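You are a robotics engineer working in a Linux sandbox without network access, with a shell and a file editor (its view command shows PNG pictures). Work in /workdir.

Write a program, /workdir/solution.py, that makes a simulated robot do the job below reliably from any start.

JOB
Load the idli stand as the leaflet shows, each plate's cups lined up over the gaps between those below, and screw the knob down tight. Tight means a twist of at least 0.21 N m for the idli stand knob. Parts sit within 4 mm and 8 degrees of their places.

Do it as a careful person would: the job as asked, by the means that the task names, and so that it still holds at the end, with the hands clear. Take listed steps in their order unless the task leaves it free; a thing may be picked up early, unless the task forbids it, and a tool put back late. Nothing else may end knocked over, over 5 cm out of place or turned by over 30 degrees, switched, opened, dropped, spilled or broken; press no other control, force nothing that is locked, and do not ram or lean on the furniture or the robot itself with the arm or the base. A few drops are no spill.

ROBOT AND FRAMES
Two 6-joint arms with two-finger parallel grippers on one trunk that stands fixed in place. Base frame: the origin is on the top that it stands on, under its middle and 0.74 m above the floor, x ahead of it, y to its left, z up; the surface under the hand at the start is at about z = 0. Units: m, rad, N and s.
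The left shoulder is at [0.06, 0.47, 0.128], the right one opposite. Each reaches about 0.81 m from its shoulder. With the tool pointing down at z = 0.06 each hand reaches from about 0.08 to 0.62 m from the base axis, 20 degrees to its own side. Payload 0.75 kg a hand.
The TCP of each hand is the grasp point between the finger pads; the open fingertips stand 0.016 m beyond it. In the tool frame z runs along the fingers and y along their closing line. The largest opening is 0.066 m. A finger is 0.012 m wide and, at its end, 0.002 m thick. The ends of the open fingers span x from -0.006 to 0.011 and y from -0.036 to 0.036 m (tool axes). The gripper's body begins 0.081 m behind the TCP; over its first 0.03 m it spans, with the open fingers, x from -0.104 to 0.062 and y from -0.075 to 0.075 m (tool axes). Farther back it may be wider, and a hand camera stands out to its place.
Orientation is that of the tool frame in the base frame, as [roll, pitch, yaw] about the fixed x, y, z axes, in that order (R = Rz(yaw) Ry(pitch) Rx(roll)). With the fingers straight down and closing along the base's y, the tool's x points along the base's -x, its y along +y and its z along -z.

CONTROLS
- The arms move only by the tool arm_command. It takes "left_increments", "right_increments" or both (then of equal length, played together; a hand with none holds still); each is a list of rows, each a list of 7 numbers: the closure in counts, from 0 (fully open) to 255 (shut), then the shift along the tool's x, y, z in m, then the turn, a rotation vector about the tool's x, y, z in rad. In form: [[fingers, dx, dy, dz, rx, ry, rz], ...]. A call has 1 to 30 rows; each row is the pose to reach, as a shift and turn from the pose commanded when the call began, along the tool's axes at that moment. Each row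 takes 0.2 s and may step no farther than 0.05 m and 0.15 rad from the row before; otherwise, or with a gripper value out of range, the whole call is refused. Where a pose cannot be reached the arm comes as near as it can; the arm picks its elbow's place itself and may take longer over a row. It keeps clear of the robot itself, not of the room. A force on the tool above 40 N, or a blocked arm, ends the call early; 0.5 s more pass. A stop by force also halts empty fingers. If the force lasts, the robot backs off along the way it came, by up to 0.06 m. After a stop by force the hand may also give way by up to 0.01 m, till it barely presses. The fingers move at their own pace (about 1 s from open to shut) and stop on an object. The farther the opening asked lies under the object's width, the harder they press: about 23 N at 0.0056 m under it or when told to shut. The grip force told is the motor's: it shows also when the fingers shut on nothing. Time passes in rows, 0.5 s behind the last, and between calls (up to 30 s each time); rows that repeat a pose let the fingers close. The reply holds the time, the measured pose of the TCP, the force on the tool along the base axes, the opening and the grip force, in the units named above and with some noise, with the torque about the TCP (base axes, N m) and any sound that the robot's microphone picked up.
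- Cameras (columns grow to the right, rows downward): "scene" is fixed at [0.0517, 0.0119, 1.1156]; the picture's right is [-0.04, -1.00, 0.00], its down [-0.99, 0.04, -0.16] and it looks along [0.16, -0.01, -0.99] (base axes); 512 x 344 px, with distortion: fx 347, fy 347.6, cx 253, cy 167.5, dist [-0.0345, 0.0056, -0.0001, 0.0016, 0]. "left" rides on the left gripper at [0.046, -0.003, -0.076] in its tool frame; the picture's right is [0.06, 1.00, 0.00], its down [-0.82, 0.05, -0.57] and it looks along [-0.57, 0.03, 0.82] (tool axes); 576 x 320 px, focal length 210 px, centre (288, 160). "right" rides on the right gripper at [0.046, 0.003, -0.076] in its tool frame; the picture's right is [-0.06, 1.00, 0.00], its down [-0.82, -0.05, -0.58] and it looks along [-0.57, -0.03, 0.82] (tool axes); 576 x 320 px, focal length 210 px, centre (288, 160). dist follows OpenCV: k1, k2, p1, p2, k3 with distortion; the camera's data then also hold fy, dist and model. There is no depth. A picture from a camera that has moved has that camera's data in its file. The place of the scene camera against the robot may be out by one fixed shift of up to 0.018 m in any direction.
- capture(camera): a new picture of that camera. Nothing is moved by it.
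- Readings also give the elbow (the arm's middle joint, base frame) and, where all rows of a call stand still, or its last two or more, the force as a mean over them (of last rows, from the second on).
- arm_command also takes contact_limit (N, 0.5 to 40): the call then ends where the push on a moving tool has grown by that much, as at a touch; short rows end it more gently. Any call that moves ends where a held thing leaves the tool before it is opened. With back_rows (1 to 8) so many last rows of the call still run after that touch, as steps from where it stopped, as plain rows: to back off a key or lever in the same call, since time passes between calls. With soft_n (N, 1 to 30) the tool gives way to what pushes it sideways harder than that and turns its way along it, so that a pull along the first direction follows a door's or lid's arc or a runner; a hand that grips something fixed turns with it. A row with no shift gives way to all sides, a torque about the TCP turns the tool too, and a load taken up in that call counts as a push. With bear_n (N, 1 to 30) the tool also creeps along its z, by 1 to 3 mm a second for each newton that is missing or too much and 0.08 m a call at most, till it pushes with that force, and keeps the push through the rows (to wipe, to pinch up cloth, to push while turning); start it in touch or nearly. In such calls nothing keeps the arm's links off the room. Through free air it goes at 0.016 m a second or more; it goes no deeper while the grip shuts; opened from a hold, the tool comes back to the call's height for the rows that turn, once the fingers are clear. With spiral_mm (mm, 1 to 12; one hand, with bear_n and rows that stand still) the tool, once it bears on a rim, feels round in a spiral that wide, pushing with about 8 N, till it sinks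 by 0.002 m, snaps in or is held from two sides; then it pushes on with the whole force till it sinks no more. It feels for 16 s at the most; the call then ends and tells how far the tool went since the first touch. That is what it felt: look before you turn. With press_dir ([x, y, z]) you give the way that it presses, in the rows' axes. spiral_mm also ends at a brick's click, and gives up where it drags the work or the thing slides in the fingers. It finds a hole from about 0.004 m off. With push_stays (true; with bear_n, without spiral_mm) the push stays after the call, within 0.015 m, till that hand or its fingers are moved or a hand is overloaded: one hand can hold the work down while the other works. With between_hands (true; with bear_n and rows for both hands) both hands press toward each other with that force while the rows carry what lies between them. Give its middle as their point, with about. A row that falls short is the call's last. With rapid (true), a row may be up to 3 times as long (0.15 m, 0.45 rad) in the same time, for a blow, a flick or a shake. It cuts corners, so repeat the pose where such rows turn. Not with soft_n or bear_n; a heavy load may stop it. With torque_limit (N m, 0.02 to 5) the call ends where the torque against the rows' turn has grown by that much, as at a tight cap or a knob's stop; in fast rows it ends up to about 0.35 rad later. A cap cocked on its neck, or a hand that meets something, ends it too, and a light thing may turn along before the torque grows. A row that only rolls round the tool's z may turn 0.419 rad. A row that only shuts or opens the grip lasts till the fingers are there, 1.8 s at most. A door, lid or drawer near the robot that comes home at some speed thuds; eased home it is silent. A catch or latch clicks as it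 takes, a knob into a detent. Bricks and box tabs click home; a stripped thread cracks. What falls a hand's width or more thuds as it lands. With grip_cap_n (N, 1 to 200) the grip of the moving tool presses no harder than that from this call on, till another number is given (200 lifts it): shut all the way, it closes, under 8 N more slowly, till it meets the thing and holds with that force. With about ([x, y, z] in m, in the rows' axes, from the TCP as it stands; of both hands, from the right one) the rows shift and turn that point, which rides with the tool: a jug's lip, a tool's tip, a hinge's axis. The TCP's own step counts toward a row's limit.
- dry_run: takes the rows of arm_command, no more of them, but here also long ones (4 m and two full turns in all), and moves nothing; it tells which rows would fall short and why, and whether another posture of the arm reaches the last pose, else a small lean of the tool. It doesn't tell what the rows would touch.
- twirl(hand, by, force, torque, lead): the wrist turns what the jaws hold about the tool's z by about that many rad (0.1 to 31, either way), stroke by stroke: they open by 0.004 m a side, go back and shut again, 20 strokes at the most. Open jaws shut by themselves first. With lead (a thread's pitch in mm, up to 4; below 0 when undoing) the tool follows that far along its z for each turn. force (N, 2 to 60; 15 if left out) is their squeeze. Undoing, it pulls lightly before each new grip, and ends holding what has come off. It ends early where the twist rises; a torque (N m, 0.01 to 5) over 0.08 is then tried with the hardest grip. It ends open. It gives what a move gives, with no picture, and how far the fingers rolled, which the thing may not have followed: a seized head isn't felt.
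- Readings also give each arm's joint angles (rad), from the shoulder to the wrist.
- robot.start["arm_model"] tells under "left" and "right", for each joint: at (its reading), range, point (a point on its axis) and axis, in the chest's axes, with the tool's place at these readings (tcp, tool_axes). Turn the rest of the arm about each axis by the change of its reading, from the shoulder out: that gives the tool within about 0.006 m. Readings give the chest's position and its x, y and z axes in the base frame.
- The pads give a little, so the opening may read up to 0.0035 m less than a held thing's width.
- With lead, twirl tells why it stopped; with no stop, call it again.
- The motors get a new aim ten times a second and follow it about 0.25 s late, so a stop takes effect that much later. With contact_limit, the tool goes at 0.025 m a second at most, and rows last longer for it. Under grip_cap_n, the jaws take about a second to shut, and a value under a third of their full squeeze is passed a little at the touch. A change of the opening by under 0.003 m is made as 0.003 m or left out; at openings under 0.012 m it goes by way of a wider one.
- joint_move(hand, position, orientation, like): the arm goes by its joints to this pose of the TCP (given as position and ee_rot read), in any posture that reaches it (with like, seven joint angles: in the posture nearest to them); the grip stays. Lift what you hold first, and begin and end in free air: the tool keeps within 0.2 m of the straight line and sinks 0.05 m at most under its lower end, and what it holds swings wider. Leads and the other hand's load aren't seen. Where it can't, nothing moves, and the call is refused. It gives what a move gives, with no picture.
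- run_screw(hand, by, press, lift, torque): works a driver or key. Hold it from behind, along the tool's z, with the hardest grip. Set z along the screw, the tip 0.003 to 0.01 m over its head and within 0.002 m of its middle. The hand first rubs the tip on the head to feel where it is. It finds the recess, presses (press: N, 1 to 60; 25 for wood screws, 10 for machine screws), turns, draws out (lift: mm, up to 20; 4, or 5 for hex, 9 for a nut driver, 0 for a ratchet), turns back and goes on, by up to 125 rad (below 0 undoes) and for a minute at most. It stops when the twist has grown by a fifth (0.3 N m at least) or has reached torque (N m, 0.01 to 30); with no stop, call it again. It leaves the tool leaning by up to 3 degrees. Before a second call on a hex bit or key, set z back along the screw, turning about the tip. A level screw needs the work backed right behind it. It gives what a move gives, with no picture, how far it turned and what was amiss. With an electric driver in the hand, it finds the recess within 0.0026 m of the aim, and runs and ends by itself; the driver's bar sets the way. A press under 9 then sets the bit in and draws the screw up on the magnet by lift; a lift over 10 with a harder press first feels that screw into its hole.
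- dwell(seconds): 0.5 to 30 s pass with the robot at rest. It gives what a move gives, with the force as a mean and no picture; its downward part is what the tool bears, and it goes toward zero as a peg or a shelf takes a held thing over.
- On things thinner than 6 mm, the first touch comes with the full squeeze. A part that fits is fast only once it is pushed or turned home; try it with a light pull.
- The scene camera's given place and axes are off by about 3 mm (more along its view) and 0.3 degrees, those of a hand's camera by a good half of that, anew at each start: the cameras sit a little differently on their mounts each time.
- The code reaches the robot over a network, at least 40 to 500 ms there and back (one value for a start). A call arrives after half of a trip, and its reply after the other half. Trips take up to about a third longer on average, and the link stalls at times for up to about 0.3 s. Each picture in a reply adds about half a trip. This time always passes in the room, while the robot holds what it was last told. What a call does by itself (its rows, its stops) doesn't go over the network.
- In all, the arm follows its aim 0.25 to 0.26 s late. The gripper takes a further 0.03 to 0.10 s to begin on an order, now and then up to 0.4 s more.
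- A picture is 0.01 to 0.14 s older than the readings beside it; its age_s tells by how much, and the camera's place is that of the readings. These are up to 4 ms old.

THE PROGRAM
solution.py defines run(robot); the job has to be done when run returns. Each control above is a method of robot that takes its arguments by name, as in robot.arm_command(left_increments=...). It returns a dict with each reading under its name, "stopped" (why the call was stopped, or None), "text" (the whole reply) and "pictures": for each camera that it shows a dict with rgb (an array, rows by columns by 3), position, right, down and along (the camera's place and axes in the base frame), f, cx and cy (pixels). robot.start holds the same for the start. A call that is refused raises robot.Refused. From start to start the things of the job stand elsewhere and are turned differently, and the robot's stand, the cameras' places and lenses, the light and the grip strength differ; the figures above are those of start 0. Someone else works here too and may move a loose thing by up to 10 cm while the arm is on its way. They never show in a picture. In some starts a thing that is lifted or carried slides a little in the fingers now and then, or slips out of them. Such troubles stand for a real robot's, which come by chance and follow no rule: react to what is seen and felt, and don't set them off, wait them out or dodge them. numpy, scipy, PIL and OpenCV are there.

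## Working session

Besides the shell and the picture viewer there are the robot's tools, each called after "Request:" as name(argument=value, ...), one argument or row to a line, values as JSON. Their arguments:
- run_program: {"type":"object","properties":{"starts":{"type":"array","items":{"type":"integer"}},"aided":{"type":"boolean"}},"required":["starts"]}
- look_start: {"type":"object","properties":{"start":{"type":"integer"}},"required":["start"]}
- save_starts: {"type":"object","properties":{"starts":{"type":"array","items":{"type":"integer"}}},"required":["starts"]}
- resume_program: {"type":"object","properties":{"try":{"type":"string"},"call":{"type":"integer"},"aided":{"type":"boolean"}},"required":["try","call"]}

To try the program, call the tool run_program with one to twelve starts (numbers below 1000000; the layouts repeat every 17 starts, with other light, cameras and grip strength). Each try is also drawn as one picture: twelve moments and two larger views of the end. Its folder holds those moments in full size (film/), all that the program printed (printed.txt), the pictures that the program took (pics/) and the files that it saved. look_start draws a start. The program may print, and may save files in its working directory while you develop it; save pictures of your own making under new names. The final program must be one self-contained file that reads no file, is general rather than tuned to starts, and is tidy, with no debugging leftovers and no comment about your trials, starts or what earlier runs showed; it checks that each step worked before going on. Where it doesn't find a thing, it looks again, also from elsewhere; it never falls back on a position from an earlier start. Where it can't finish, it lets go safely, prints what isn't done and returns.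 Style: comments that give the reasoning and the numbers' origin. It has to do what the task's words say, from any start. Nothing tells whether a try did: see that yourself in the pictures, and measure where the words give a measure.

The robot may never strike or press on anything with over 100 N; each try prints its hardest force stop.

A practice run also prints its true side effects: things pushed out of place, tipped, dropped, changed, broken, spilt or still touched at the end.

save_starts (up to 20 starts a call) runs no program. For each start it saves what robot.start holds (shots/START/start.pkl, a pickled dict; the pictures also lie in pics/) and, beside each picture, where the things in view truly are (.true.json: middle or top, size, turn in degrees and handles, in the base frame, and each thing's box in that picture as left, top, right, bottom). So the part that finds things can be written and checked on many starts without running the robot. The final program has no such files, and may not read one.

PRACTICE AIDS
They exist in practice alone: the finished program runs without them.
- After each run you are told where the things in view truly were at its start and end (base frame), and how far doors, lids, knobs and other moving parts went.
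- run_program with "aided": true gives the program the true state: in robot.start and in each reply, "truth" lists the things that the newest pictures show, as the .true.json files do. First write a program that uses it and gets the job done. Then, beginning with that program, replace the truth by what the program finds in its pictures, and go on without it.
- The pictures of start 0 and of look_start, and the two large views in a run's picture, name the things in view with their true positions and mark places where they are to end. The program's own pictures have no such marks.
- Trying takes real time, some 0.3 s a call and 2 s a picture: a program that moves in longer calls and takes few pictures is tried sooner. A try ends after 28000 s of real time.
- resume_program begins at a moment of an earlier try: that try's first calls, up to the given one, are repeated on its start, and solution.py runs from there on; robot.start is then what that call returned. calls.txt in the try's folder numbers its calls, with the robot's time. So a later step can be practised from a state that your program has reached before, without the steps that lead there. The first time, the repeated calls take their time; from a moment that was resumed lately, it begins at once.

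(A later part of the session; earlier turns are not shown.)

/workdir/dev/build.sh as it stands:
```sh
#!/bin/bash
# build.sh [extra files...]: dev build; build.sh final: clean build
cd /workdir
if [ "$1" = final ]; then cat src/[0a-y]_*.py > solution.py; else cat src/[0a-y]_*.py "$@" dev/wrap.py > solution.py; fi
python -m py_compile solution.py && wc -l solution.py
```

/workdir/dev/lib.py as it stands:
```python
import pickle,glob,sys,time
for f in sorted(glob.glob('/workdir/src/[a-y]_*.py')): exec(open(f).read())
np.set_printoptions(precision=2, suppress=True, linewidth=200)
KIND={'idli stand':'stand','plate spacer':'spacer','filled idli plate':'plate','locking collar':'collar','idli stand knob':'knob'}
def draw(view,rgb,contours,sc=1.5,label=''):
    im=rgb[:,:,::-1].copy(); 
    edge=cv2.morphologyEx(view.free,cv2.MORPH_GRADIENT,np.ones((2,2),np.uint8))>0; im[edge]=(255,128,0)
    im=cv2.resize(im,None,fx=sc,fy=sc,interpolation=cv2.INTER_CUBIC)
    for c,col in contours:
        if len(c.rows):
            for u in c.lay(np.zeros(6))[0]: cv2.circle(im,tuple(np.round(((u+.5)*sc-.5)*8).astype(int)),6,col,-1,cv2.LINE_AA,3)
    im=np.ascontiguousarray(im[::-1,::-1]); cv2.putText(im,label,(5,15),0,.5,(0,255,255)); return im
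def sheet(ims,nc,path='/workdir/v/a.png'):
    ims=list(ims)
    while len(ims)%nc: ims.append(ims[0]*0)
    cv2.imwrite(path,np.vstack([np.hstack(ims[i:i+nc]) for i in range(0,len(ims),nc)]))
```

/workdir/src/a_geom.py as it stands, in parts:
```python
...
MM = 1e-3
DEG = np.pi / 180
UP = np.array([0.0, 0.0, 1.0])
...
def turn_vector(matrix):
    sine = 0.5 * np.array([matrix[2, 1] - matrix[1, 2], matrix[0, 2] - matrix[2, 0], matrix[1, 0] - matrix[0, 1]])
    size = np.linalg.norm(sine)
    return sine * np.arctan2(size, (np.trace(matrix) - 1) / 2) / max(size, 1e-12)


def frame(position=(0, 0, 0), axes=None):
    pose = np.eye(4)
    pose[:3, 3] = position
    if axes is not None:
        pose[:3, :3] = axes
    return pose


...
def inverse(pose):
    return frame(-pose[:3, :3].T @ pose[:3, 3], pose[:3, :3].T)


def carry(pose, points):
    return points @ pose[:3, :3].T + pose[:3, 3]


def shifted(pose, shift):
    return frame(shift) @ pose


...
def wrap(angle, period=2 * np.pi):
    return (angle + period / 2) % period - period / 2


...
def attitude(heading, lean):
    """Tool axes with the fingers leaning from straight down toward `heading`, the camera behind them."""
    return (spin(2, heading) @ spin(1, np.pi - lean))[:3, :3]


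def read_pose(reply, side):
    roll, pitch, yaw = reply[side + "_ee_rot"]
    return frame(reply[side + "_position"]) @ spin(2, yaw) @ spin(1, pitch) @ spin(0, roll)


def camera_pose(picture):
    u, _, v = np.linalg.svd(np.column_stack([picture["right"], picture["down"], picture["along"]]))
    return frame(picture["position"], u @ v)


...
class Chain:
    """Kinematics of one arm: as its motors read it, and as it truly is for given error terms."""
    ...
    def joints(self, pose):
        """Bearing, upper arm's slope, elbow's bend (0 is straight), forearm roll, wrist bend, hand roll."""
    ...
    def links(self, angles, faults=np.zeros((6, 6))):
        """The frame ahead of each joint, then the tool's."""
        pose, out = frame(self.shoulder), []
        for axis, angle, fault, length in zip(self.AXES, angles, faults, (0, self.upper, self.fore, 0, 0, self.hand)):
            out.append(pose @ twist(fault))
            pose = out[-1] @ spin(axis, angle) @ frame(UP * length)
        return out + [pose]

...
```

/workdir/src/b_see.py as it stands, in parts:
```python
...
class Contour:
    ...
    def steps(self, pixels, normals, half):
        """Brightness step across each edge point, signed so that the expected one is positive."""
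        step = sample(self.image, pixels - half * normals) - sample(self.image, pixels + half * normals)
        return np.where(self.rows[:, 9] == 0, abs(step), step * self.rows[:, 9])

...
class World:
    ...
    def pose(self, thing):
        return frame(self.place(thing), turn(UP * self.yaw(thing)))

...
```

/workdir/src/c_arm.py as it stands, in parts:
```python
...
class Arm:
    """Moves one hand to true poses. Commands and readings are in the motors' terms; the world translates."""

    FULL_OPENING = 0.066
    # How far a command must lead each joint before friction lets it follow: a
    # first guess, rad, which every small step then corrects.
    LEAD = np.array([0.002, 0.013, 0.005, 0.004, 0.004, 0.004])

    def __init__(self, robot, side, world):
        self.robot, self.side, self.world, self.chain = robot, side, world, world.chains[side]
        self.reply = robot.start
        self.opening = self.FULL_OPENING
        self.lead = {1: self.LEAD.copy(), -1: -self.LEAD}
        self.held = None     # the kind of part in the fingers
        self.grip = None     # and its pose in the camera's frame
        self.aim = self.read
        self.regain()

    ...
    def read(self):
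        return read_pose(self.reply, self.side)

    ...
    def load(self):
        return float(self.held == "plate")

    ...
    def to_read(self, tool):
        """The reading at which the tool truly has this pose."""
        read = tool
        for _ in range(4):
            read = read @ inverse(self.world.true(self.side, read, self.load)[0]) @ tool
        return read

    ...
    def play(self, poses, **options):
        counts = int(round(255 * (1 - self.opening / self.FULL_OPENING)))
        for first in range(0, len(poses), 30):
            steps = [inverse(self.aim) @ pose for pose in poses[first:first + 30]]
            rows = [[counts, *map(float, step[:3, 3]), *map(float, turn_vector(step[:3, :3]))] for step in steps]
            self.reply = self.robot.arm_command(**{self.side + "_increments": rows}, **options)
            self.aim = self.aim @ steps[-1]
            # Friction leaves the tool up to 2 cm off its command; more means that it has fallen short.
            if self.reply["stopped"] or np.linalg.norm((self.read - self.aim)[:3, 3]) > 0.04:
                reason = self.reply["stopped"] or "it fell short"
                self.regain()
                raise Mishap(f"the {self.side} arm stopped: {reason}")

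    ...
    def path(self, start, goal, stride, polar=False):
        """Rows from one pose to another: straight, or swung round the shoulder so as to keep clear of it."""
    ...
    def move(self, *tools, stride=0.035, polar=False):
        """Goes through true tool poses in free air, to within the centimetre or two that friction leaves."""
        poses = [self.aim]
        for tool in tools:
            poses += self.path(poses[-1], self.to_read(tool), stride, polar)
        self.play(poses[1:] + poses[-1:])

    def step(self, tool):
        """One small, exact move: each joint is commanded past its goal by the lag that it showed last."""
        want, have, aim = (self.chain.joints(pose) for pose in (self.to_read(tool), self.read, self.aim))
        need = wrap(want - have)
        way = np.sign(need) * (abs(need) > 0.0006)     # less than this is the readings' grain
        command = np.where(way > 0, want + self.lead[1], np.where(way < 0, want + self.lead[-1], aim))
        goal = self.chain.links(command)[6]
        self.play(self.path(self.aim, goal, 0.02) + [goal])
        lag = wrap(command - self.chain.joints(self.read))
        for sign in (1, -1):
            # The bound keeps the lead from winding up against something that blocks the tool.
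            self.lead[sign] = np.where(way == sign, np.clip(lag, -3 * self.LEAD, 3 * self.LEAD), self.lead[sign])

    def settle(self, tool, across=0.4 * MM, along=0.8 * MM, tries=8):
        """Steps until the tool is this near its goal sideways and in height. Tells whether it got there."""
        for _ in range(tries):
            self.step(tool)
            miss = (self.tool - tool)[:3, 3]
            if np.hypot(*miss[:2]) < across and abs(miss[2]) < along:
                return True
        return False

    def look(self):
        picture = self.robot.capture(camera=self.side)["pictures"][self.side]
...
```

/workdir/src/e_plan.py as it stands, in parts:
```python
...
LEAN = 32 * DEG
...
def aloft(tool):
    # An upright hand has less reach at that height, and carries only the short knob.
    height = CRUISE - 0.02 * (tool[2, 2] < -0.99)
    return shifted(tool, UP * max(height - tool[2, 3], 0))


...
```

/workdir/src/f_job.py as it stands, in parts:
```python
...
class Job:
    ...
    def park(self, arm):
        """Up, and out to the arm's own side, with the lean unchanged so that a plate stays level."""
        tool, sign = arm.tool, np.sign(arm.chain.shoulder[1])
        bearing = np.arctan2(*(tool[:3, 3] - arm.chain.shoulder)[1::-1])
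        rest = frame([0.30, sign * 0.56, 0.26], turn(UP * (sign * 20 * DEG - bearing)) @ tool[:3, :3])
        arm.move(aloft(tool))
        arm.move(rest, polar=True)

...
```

```bash
cd /workdir; python - <<'E'
exec(open('dev/lib.py').read())
np.set_printoptions(precision=1, suppress=True, linewidth=220,formatter={'float':lambda x:'%6.1f'%x})
R=pickle.load(open(f'runs/007_start16/rec.pkl','rb')); st=R[0][2]
ch={s:Chain(st,s) for s in('left','right')}
for n in range(38,61):
    r=R[n][2]
    if 'left_position' in r: print(n,r['left_position'],r['left_ee_rot'],r['left_joint angles'],' | ',r['right_joint angles'],(ch['right'].joints(read_pose(r,'right'))-np.array(r['right_joint angles'])[[0,1,3,4,5,6]]-[0,.196,-.196,0,0,0])*1e3)
for n in range(1,61):
    r=R[n][2]
    if R[n][0]=='capture':
        c=R[n][1]['camera']; p=r['pictures'][c]; d=inverse(read_pose(R[n-1][2],c))@camera_pose(p)@inverse(ch[c].mount)
        print(n,c,d[:3,3]*1e3,turn_vector(d[:3,:3])*1e3,p['position'],p['right'],p.get('age_s'))
E
```

```text
38 [0.2993, 0.5558, 0.2528] [3.133, 0.192, -2.838] [-0.344, -0.469, 0.0, 1.951, 0.0, 1.468, -0.042]  |  [0.712, 0.38, 0.0, 1.18, 0.192, 1.147, -0.476] [   0.3   -0.7    0.7   -0.7   -1.0    1.7]
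39 [0.2994, 0.5558, 0.2529] [3.133, 0.192, -2.84] [-0.344, -0.469, 0.0, 1.951, 0.0, 1.468, -0.042]  |  [0.749, 0.415, 0.0, 1.131, 0.208, 1.152, -0.499] [  -0.9    1.2   -0.6    0.4   -0.5   -1.0]
40 [0.2994, 0.5558, 0.2531] [3.133, 0.192, -2.84] [-0.344, -0.469, 0.0, 1.951, 0.0, 1.47, -0.042]  |  [0.749, 0.529, 0.0, 1.48, 0.326, 0.702, -0.682] [  -0.3   -1.3    0.5    2.0   -0.6    0.9]
42 [0.2994, 0.5557, 0.2532] [3.133, 0.192, -2.84] [-0.344, -0.469, 0.0, 1.95, 0.0, 1.47, -0.042]  |  [0.752, 0.572, 0.0, 1.513, 0.356, 0.637, -0.716] [   1.0    1.0   -0.4   -1.0    0.3    1.2]
43 [0.2995, 0.5557, 0.2533] [3.133, 0.192, -2.84] [-0.344, -0.469, 0.0, 1.95, 0.0, 1.47, -0.042]  |  [0.752, 0.574, 0.0, 1.513, 0.361, 0.644, -0.721] [   0.7   -0.3   -0.5   -0.0   -1.6    2.8]
44 [0.2995, 0.5557, 0.2533] [3.133, 0.192, -2.84] [-0.344, -0.469, 0.0, 1.95, 0.0, 1.47, -0.042]  |  [0.749, 0.572, 0.0, 1.503, 0.367, 0.648, -0.73] [  -0.5    0.8   -0.2    0.3    0.8    0.1]
45 [0.2995, 0.5556, 0.2534] [3.133, 0.192, -2.84] [-0.344, -0.469, 0.0, 1.95, 0.0, 1.47, -0.042]  |  [0.749, 0.567, 0.0, 1.503, 0.351, 0.641, -0.716] [   0.1   -1.1    1.9   -0.9   -2.1    1.5]
46 [0.2995, 0.5556, 0.2534] [3.133, 0.192, -2.84] [-0.344, -0.469, 0.0, 1.95, 0.0, 1.47, -0.042]  |  [0.75, 0.565, 0.0, 1.504, 0.358, 0.642, -0.716] [   0.5    0.3    0.9    2.6    0.5   -1.2]
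47 [0.2995, 0.5556, 0.2535] [3.135, 0.192, -2.84] [-0.344, -0.469, 0.0, 1.95, 0.0, 1.47, -0.042]  |  [0.75, 0.565, 0.0, 1.504, 0.361, 0.646, -0.716] [   0.7   -0.0    1.9    4.8   -2.9   -1.8]
48 [0.2995, 0.5555, 0.2535] [3.135, 0.192, -2.84] [-0.344, -0.469, 0.0, 1.95, 0.0, 1.47, -0.042]  |  [0.75, 0.564, 0.0, 1.508, 0.361, 0.639, -0.716] [   1.5    0.2   -0.3   -0.5   -1.1    1.2]
49 [0.2995, 0.5555, 0.2535] [3.135, 0.192, -2.84] [-0.344, -0.469, 0.0, 1.95, 0.0, 1.47, -0.042]  |  [0.749, 0.564, 0.0, 1.506, 0.363, 0.649, -0.726] [   0.9   -0.6    1.6    1.9   -1.3    0.3]
50 [0.2995, 0.5555, 0.2535] [3.135, 0.192, -2.84] [-0.344, -0.469, 0.0, 1.95, 0.0, 1.47, -0.042]  |  [0.749, 0.574, 0.0, 1.524, 0.38, 0.616, -0.745] [   0.3   -0.2    0.3   -0.2   -2.2    1.8]
52 [0.2995, 0.5555, 0.2536] [3.135, 0.192, -2.84] [-0.344, -0.469, 0.0, 1.95, 0.0, 1.47, -0.042]  |  [0.749, 0.588, 0.0, 1.524, 0.386, 0.6, -0.754] [  -0.4   -0.7    1.1    4.4   -0.7   -1.6]
53 [0.2995, 0.5555, 0.2536] [3.135, 0.192, -2.84] [-0.344, -0.469, 0.0, 1.95, 0.0, 1.47, -0.042]  |  [0.75, 0.595, 0.0, 1.524, 0.387, 0.599, -0.754] [   0.6    0.2   -0.9    2.4   -1.9   -1.1]
54 [0.2995, 0.5555, 0.2536] [3.135, 0.192, -2.84] [-0.344, -0.469, 0.0, 1.95, 0.0, 1.47, -0.042]  |  [0.752, 0.595, 0.0, 1.522, 0.4, 0.59, -0.764] [   0.3   -0.7    1.5   -0.3   -2.0    1.2]
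55 [0.2995, 0.5555, 0.2536] [3.135, 0.192, -2.84] [-0.344, -0.469, 0.0, 1.95, 0.0, 1.47, -0.042]  |  [0.749, 0.595, 0.0, 1.52, 0.398, 0.59, -0.759] [   0.6   -0.6    0.9    1.3   -0.5   -0.9]
56 [0.2995, 0.5554, 0.2536] [3.135, 0.192, -2.84] [-0.344, -0.469, 0.0, 1.95, 0.0, 1.47, -0.042]  |  [0.749, 0.595, 0.0, 1.518, 0.394, 0.592, -0.759] [  -0.2   -1.0    1.8    2.4   -0.8   -0.6]
57 [0.2995, 0.5554, 0.2536] [3.135, 0.192, -2.84] [-0.344, -0.469, 0.0, 1.95, 0.0, 1.47, -0.042]  |  [0.749, 0.593, 0.0, 1.52, 0.4, 0.593, -0.771] [   0.0    0.1    1.5    1.3   -1.7   -0.5]
58 [0.2995, 0.5554, 0.2536] [3.135, 0.192, -2.84] [-0.344, -0.469, 0.0, 1.95, 0.0, 1.47, -0.042]  |  [0.749, 0.593, 0.0, 1.529, 0.391, 0.592, -0.766] [   0.7   -0.8    0.8   -0.3   -1.7    1.3]
59 [0.2995, 0.5554, 0.2537] [3.135, 0.192, -2.84] [-0.344, -0.469, 0.0, 1.95, 0.0, 1.47, -0.042]  |  [0.749, 0.595, 0.0, 1.525, 0.396, 0.595, -0.759] [   0.6   -1.1    2.4    0.7   -3.1   -0.1]
60 [0.2995, 0.5554, 0.2537] [3.135, 0.192, -2.84] [-0.344, -0.469, 0.0, 1.95, 0.0, 1.47, -0.042]  |  [0.75, 0.595, 0.0, 1.524, 0.387, 0.595, -0.754] [   0.9   -0.7    2.4    3.4   -2.9   -2.2]
8 left [   0.2   -0.5   -0.3] [   1.2    0.1    1.6] [   0.2    0.4    0.4] [   0.3    1.0    0.0] 0.024
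10 left [   0.1    0.2    0.1] [   0.2    1.0    1.1] [   0.3    0.4    0.4] [  -0.1    1.0    0.0] 0.039
12 left [   0.2   -0.1    0.2] [   0.8    0.3   -0.4] [   0.3    0.2    0.4] [   0.3    1.0    0.0] 0.041
14 left [  -0.1   -1.2   -0.4] [   2.4    0.6    1.1] [   0.2    0.2    0.4] [   0.8    0.6   -0.0] 0.051
16 left [  -1.3   -1.5   -0.4] [   2.6    0.9    0.9] [   0.2    0.2    0.4] [   1.0   -0.0   -0.0] 0.031
18 left [  -0.1   -1.3   -0.7] [   1.3    0.8   -0.1] [   0.2    0.3    0.3] [   0.7    0.7   -0.0] 0.032
22 right [   0.2    0.1    0.2] [  -1.3    0.1    0.5] [   0.2   -0.4    0.4] [  -0.3    1.0    0.0] 0.033
24 right [   0.4   -0.3    0.4] [   0.2    0.7    2.7] [   0.3   -0.4    0.4] [   0.1    1.0   -0.1] 0.031
26 right [   0.3   -0.1    0.0] [  -0.4    1.2    1.1] [   0.3   -0.2    0.4] [  -0.3    1.0   -0.1] 0.036
28 right [   0.2    0.4    0.1] [   0.0   -1.4    1.1] [   0.2   -0.2    0.4] [  -0.7    0.7   -0.1] 0.029
30 right [  -0.0    0.9   -0.1] [  -1.4   -1.1    1.7] [   0.1   -0.2    0.4] [  -1.0    0.1   -0.0] 0.025
32 right [   0.0    0.3   -0.2] [  -0.4   -1.0    1.6] [   0.2   -0.3    0.3] [  -0.7    0.7   -0.0] 0.046
41 right [  -0.6    0.5   -0.3] [  -0.1   -0.3    1.0] [   0.4   -0.1    0.1] [  -0.9    0.4    0.0] 0.042
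51 right [  -0.5    0.5    0.1] [  -0.9   -0.5    0.7] [   0.4   -0.1    0.1] [  -0.9    0.4    0.0] 0.023
```

```bash
cd /workdir; cat > dev/x1.py <<'E'

def run(robot):
    job=Job(robot); a=job.arms[1]; job.park(job.arms[0])
    tool=frame([0.33,-0.1,0.12],attitude(20*DEG,LEAN))
    a.move(aloft(tool),polar=True); a.move(tool)
    q=a.chain.joints(a.aim)
    for k in range(4): a.play([a.aim])
    for j in range(6):
        d=[3,12,5,4,4,4][j]*1e-3
        for s in [1]*4+[-1]*7+[1]*3:
            q[j]+=s*d; a.play([a.chain.links(q)[6]]*2); 
            if j in(0,5): a.play([a.aim])
E
dev/build.sh dev/x1.py
```

```text
1054 solution.py
```

Request:
run_program(
  starts=[16],
  aided=true,
)

```text
start 16: the program ran to its end; ended at 51 s after 48 calls; force stops 0; side effects: none; picture: runs/008_start16/film.png
truly, at the start (base frame, m): idli stand middle [0.322, -0.003, 0.081], turned -99.0 degrees; plate spacer middle [0.242, 0.121, 0.009], turned 31.0 degrees; filled idli plate middle [0.4, 0.189, 0.014], turned -87.0 degrees; plate spacer middle [0.2, 0.18, 0.009], turned 110.0 degrees; filled idli plate middle [0.382, -0.206, 0.014], turned -106.0 degrees; plate spacer middle [0.445, -0.053, 0.009], turned 11.0 degrees; filled idli plate middle [0.22, 0.333, 0.014], turned -67.0 degrees; plate spacer middle [0.183, 0.092, 0.009], turned -110.0 degrees; filled idli plate middle [0.173, -0.296, 0.014], turned -98.0 degrees; locking collar middle [0.154, -0.057, 0.005], turned 0.0 degrees; idli stand knob middle [0.205, -0.143, 0.013], turned -94.0 degrees; idli stand leaflet middle [0.609, -0.01, 0.133], turned -90.0 degrees
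truly, at the end (base frame, m): idli stand middle [0.322, -0.003, 0.081], turned -99.0 degrees; plate spacer middle [0.242, 0.121, 0.009], turned 31.0 degrees; filled idli plate middle [0.4, 0.189, 0.014], turned -87.0 degrees; plate spacer middle [0.2, 0.18, 0.009], turned 110.0 degrees; filled idli plate middle [0.382, -0.206, 0.014], turned -106.0 degrees; plate spacer middle [0.445, -0.053, 0.009], turned 11.0 degrees; filled idli plate middle [0.22, 0.333, 0.014], turned -67.0 degrees; plate spacer middle [0.183, 0.092, 0.009], turned -110.0 degrees; filled idli plate middle [0.173, -0.296, 0.014], turned -98.0 degrees; locking collar middle [0.154, -0.057, 0.005], turned 0.0 degrees; idli stand knob middle [0.205, -0.143, 0.013], turned -94.0 degrees; idli stand leaflet middle [0.609, -0.01, 0.133], turned -90.0 degrees
Traceback (most recent call last):
  File "solution.py", line 1051, in run
    try: _run(Proxy(robot))
         ~~~~^^^^^^^^^^^^^^
  File "solution.py", line 970, in run
    q[j]+=s*d; a.play([a.chain.links(q)[6]]*2);
               ~~~~~~^^^^^^^^^^^^^^^^^^^^^^^^^
  File "solution.py", line 516, in play
    raise Mishap(f"the {self.side} arm stopped: {reason}")
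<run_path>.Mishap: the right arm stopped: it fell short

calls 48 t 50.5
```

```bash
cd /workdir; python dev/jt.py 008_start16 5 200
```

```text
5 r 11 11.2 dcmd [ 385.2  -91.2  189.1 -421.9 -496.8  161.9] dq [ 379.9  -54.6  186.4 -410.9 -487.6  153.1] lag [   5.3  -36.7    2.7  -11.0   -9.2    8.8]
6 r 6 12.9 dcmd [   0.0   90.8  245.4 -116.5 -299.4  192.8] dq [   4.0   58.0  239.9 -115.9 -299.2  192.0] lag [   1.3   -3.8    8.2  -11.6   -9.3    9.6]
7 r 1 13.7 dcmd [   0.0    0.0    0.0    0.0    0.0    0.0] dq [   0.1    0.0    1.1   -0.6   -0.9    0.9] lag [   1.2   -3.8    7.1  -11.0   -8.4    8.7]
8 r 1 14.5 dcmd [   0.0    0.0    0.0    0.0    0.0    0.0] dq [  -0.7   -0.2    0.3    3.4   -0.3   -4.6] lag [   1.9   -3.6    6.8  -14.4   -8.2   13.4]
9 r 1 15.3 dcmd [   0.0    0.0    0.0    0.0    0.0    0.0] dq [   0.1   -0.1    0.9   -0.4   -0.6    0.7] lag [   1.8   -3.5    5.9  -13.9   -7.5   12.7]
10 r 1 16.1 dcmd [   0.0    0.0    0.0    0.0    0.0    0.0] dq [   0.8    1.2   -0.6   -2.0    1.5    2.3] lag [   1.0   -4.7    6.5  -12.0   -9.1   10.4]
11 r 2 17.0 dcmd [   3.0   -0.0    0.0   -0.0    0.0    0.0] dq [   3.1    0.1    0.2   -0.6    0.3    4.9] lag [   0.9   -4.8    6.3  -11.4   -9.4    5.5]
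12 r 1 17.8 dcmd [   0.0    0.0    0.0    0.0    0.0    0.0] dq [   0.1   -0.1    0.9   -0.4   -0.6    0.7] lag [   0.8   -4.7    5.4  -10.9   -8.8    4.9]
13 r 2 18.8 dcmd [   3.0   -0.0    0.0   -0.0    0.0    0.0] dq [   1.8   -0.5    4.0   -5.6   -6.5    2.5] lag [   2.0   -4.2    1.3   -5.4   -2.3    2.4]
14 r 1 19.6 dcmd [   0.0    0.0    0.0    0.0    0.0    0.0] dq [  -0.4    0.7   -0.7    2.6    0.7   -2.1] lag [   2.4   -4.9    2.0   -7.9   -3.0    4.5]
15 r 2 20.6 dcmd [   3.0    0.0    0.0   -0.0    0.0    0.0] dq [   3.7    0.2    0.5    0.5   -1.7    1.4] lag [   1.7   -5.1    1.5   -8.5   -1.3    3.2]
16 r 1 21.3 dcmd [   0.0    0.0    0.0    0.0    0.0    0.0] dq [   0.1    0.0    1.1   -0.6   -0.9    0.9] lag [   1.5   -5.1    0.4   -7.9   -0.4    2.3]
17 r 2 22.5 dcmd [   3.0   -0.0    0.0   -0.0    0.0    0.0] dq [   4.9    1.2   -0.9   -3.0    3.4    2.1] lag [  -0.3   -6.3    1.3   -4.9   -3.8    0.2]
18 r 1 23.3 dcmd [   0.0    0.0    0.0    0.0    0.0    0.0] dq [   0.2    0.0    0.4   -0.3   -0.2    0.5] lag [  -0.6   -6.3    1.0   -4.6   -3.6   -0.4]
19 r 2 24.3 dcmd [  -3.0    0.0   -0.0    0.0   -0.0   -0.0] dq [  -0.5    0.8   -0.4   -1.4    1.1   -1.0] lag [  -3.0   -7.1    1.3   -3.3   -4.7    0.7]
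20 r 1 25.1 dcmd [   0.0    0.0    0.0    0.0    0.0    0.0] dq [  -0.2   -0.3    1.1   -0.3   -0.8    0.3] lag [  -2.8   -6.9    0.2   -2.9   -3.8    0.3]
21 r 2 26.0 dcmd [  -3.0    0.0   -0.0    0.0   -0.0   -0.0] dq [  -1.8   -0.2    1.4    0.0   -1.9   -1.1] lag [  -4.0   -6.6   -1.2   -2.9   -2.0    1.4]
22 r 1 26.8 dcmd [   0.0    0.0    0.0    0.0    0.0    0.0] dq [  -0.2   -0.2    1.1   -0.3   -0.8    0.3] lag [  -3.8   -6.4   -2.3   -2.6   -1.2    1.1]
23 r 2 27.8 dcmd [  -3.0    0.0   -0.0    0.0   -0.0   -0.0] dq [  -5.3   -0.0    1.9   -0.5   -2.2   -0.1] lag [  -1.5   -6.3   -4.2   -2.1    1.0    1.1]
24 r 1 28.6 dcmd [   0.0    0.0    0.0    0.0    0.0    0.0] dq [  -0.1   -0.0    0.7   -0.3   -0.7   -1.3] lag [  -1.4   -6.3   -4.9   -1.8    1.8    2.5]
25 r 2 29.5 dcmd [  -3.0    0.0   -0.0    0.0   -0.0   -0.0] dq [  -0.6    0.2    0.4   -1.2    0.5    1.4] lag [  -3.8   -6.6   -5.3   -0.6    1.3    1.1]
26 r 1 30.3 dcmd [   0.0    0.0    0.0    0.0    0.0    0.0] dq [   0.0    0.7    0.9   -0.8   -1.4    1.1] lag [  -3.8   -7.3   -6.2    0.2    2.6   -0.1]
27 r 2 31.3 dcmd [  -3.0    0.0   -0.0    0.0   -0.0   -0.0] dq [  -2.4   -0.9    0.9   -1.2   -0.6    3.9] lag [  -4.4   -6.4   -7.1    1.4    3.2   -4.0]
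28 r 1 32.1 dcmd [   0.0    0.0    0.0    0.0    0.0    0.0] dq [   0.4    1.2   -1.6   -0.7    3.7    0.6] lag [  -4.8   -7.5   -5.5    2.0   -0.5   -4.6]
29 r 2 33.0 dcmd [  -3.0    0.0   -0.0    0.0   -0.0   -0.0] dq [  -4.3    0.1    0.2    2.2   -1.2   -2.5] lag [  -3.5   -7.7   -5.7   -0.2    0.7   -2.1]
30 r 1 33.8 dcmd [   0.0    0.0    0.0    0.0    0.0    0.0] dq [  -0.1   -0.1    0.5   -0.2   -0.4    0.2] lag [  -3.4   -7.5   -6.2    0.0    1.1   -2.3]
31 r 2 34.8 dcmd [  -3.0    0.0   -0.0    0.0   -0.0   -0.0] dq [  -3.1    0.1    1.4   -3.0   -0.5    1.8] lag [  -3.3   -7.6   -7.6    3.0    1.6   -4.0]
32 r 1 35.6 dcmd [   0.0    0.0    0.0    0.0    0.0    0.0] dq [  -0.1   -0.1    0.5   -0.2   -0.4    0.2] lag [  -3.2   -7.5   -8.2    3.2    2.0   -4.2]
33 r 2 36.6 dcmd [   3.0   -0.0    0.0   -0.0    0.0    0.0] dq [   0.0    0.1    0.2   -0.2   -0.3    0.2] lag [  -0.2   -7.6   -8.3    3.4    2.3   -4.4]
34 r 1 37.3 dcmd [   0.0    0.0    0.0    0.0    0.0    0.0] dq [   0.0    0.0    0.0    0.0    0.0    0.0] lag [  -0.2   -7.6   -8.3    3.4    2.3   -4.4]
35 r 2 38.3 dcmd [   3.0   -0.0    0.0   -0.0    0.0    0.0] dq [   3.8    0.6   -0.5   -1.4    1.7    4.3] lag [  -1.0   -8.2   -7.8    4.7    0.6   -8.7]
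36 r 1 39.1 dcmd [   0.0    0.0    0.0    0.0    0.0    0.0] dq [   0.2    0.0    0.4   -0.3   -0.2    0.5] lag [  -1.3   -8.2   -8.2    5.0    0.9   -9.3]
37 r 2 40.1 dcmd [   3.0   -0.0    0.0   -0.0    0.0    0.0] dq [   2.6   -0.1    0.1    0.5   -0.6    1.9] lag [  -0.8   -8.2   -8.3    4.5    1.4  -11.1]
38 r 1 40.9 dcmd [   0.0    0.0    0.0    0.0    0.0    0.0] dq [  -0.2    0.1    0.6    0.0   -1.2   -0.8] lag [  -0.6   -8.3   -8.9    4.5    2.6  -10.3]
39 r 2 41.8 dcmd [  -0.0   12.0    0.1   -0.0   -0.1    0.1] dq [   0.6    4.0   -0.4    4.8    0.8   -8.4] lag [  -1.3   -0.2   -8.4   -0.3    1.7   -1.8]
40 r 2 42.8 dcmd [  -0.0   12.0    0.1   -0.0   -0.1    0.0] dq [   0.7   16.1   -0.5   -3.0    0.9    5.6] lag [  -2.0   -4.3   -7.8    2.6    0.7   -7.4]
41 r 2 43.8 dcmd [  -0.0   11.9    0.1   -0.0   -0.2    0.1] dq [  -0.5    8.0   -0.0    1.7    0.2   -1.5] lag [  -1.5   -0.4   -7.7    0.9    0.3   -5.7]
42 r 2 44.8 dcmd [  -0.0   11.9    0.2   -0.1   -0.3    0.2] dq [  -0.4   12.8    0.6    0.3   -2.2    2.2] lag [  -1.1   -1.3   -8.1    0.6    2.2   -7.8]
43 r 2 45.8 dcmd [  -0.1  -12.2   -2.5    1.5    2.8   -2.3] dq [  -1.3   -0.6    1.8    1.4   -2.6  -13.0] lag [   0.1  -12.9  -12.5    0.7    7.6    2.9]
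44 r 2 46.7 dcmd [   0.3  -11.7    0.0   -0.2    0.8    0.1] dq [   0.3    0.5   -1.4    0.9    4.5    0.9] lag [   0.1  -25.1  -11.0   -0.4    3.8    2.1]
45 r 2 47.7 dcmd [   0.3  -11.3   -0.7   -0.1    1.8   -0.4] dq [   0.8    0.3   -0.4    1.7    2.3    1.1] lag [  -0.4  -36.6  -11.4   -2.2    3.3    0.5]
46 r 2 48.7 dcmd [   1.6  -11.8    2.9   -2.3    0.7    2.9] dq [  -1.0  -11.7   -0.1    2.6    0.2   -3.2] lag [   2.2  -36.7   -8.4   -7.1    3.8    6.6]
47 r 2 49.7 dcmd [ -10.7    4.7  -15.4    2.4   -2.3  -12.2] dq [  -7.7   -0.7   -6.5    2.2   -0.5   -9.8] lag [  -0.8  -31.3  -17.2   -7.0    1.9    4.2]
```

```bash
cd /workdir; python - <<'E'
p='src/c_arm.py'; s=open(p).read()
s=s.replace('''    # How far a command must lead each joint before friction lets it follow: a
    # first guess, rad, which every small step then corrects.
    LEAD = np.array([0.002, 0.013, 0.005, 0.004, 0.004, 0.004])
''','''    # How far a command must lead each joint, going up and going down in angle, before
    # friction lets it follow (rad). Gravity makes the two unequal. The values are on
    # the low side, so as not to overshoot; every small step corrects them.
    LEAD = {1: np.array([1, -4, 0, 3, 2, 3]) * 1e-3, -1: np.array([-2, -30, -10, -3, -3, -3]) * 1e-3}
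    MORE_LEAD = np.array([5, 28, 14, 14, 10, 12]) * 1e-3     # the most that friction adds to that in any posture
''')
s=s.replace("self.lead = {1: self.LEAD.copy(), -1: -self.LEAD}","self.lead = dict(self.LEAD)")
s=s.replace("self.aim = self.aim @ steps[-1]","self.aim = squared_up(self.aim @ steps[-1])")
s=s.replace('''        self.play(poses[1:] + poses[-1:])
''','''        self.lead = dict(self.LEAD)
        self.play(poses[1:] + poses[-1:] * 2)
''')
a=s.index('    def step('); b=s.index('    def settle(')
s=s[:a]+'''    def step(self, tool):
        """One small, exact move: each joint is commanded past its goal by the lag that it showed last."""
        read = self.to_read(tool)
        have, aim = self.chain.joints(self.read), self.chain.joints(self.aim)
        need = wrap(self.chain.joints(read) - have)
        # The wrist's joints cannot be set finer than some 0.008 rad. Below that they rest, and the
        # first three joints make up for them; a need of those under 0.2 mm is left alone.
        need[3:] *= abs(need[3:]) > 0.008
        for _ in range(2):
            links = self.chain.links(have + need)
            moves = [np.cross(link[:3, axis], links[6][:3, 3] - link[:3, 3]) for link, axis in zip(links[:3], Chain.AXES)]
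            need[:3] += np.linalg.lstsq(np.transpose(moves), (read - links[6])[:3, 3], rcond=0.02)[0]
        way = np.sign(need) * (abs(need) > 0.0004)
        command = np.where(way == 0, aim, have + need + np.where(way > 0, self.lead[1], self.lead[-1]))
        goal = self.chain.links(command)[6]
        self.play(self.path(self.aim, goal, 0.02) + [goal] * 2)
        lag = wrap(command - self.chain.joints(self.read))
        for sign, usual in self.LEAD.items():
            # The bound keeps the lead from winding up against something that blocks the tool.
            bounded = usual + np.clip(lag - usual, -self.MORE_LEAD, self.MORE_LEAD)
            self.lead[sign] = np.where(way == sign, bounded, self.lead[sign])

'''+s[b:]
open(p,'w').write(s)
p='src/a_geom.py'; s=open(p).read()
s=s.replace('''def carry(''','''def squared_up(pose):
    """The nearest pose with exactly square axes; rounding errors would otherwise grow from step to step."""
    left, _, right = np.linalg.svd(pose[:3, :3])
    return frame(pose[:3, 3], left @ right)


def carry(''')
s=s.replace('''    u, _, v = np.linalg.svd(np.column_stack([picture["right"], picture["down"], picture["along"]]))
    return frame(picture["position"], u @ v)''','''    axes = np.column_stack([picture["right"], picture["down"], picture["along"]])
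    return squared_up(frame(picture["position"], axes))''')
open(p,'w').write(s)
E
cat > dev/x1.py <<'E'

def run(robot):
    job=Job(robot); a=job.arms[1]; job.park(job.arms[0])
    for p,h in (([0.33,0.0,0.23],40),([0.33,-0.1,0.1],20),([0.25,-0.35,0.07],65),([0.42,-0.1,0.07],60)):
        tool=frame(p,attitude(h*DEG,LEAN))
        a.move(aloft(a.tool)); a.move(aloft(tool),polar=True); a.move(shifted(tool,UP*0.03))
        for z in (12,4,4,4,4,4,1,-2,-5,-8,-12,-20,-30,-30,-30,-30): a.step(shifted(tool,UP*z*MM))
E
dev/build.sh dev/x1.py
```

```text
1067 solution.py
```

Request:
run_program(
  starts=[16],
  aided=true,
)

```text
start 16: the program ran to its end; ended at 119 s after 80 calls; force stops 0; side effects: none; picture: runs/009_start16/film.png
truly, at the start (base frame, m): idli stand middle [0.322, -0.003, 0.081], turned -99.0 degrees; plate spacer middle [0.242, 0.121, 0.009], turned 31.0 degrees; filled idli plate middle [0.4, 0.189, 0.014], turned -87.0 degrees; plate spacer middle [0.2, 0.18, 0.009], turned 110.0 degrees; filled idli plate middle [0.382, -0.206, 0.014], turned -106.0 degrees; plate spacer middle [0.445, -0.053, 0.009], turned 11.0 degrees; filled idli plate middle [0.22, 0.333, 0.014], turned -67.0 degrees; plate spacer middle [0.183, 0.092, 0.009], turned -110.0 degrees; filled idli plate middle [0.173, -0.296, 0.014], turned -98.0 degrees; locking collar middle [0.154, -0.057, 0.005], turned 0.0 degrees; idli stand knob middle [0.205, -0.143, 0.013], turned -94.0 degrees; idli stand leaflet middle [0.609, -0.01, 0.133], turned -90.0 degrees
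truly, at the end (base frame, m): idli stand middle [0.322, -0.003, 0.081], turned -99.0 degrees; plate spacer middle [0.242, 0.121, 0.009], turned 31.0 degrees; filled idli plate middle [0.4, 0.189, 0.014], turned -87.0 degrees; plate spacer middle [0.2, 0.18, 0.009], turned 110.0 degrees; filled idli plate middle [0.382, -0.206, 0.014], turned -106.0 degrees; plate spacer middle [0.445, -0.053, 0.009], turned 11.0 degrees; filled idli plate middle [0.22, 0.333, 0.014], turned -67.0 degrees; plate spacer middle [0.183, 0.092, 0.009], turned -110.0 degrees; filled idli plate middle [0.173, -0.296, 0.014], turned -98.0 degrees; locking collar middle [0.154, -0.057, 0.005], turned 0.0 degrees; idli stand knob middle [0.205, -0.143, 0.013], turned -94.0 degrees; idli stand leaflet middle [0.609, -0.01, 0.133], turned -90.0 degrees; pan support middle [0.125, 0.8, 0.032], turned -86.0 degrees
calls 80 t 118.7
```

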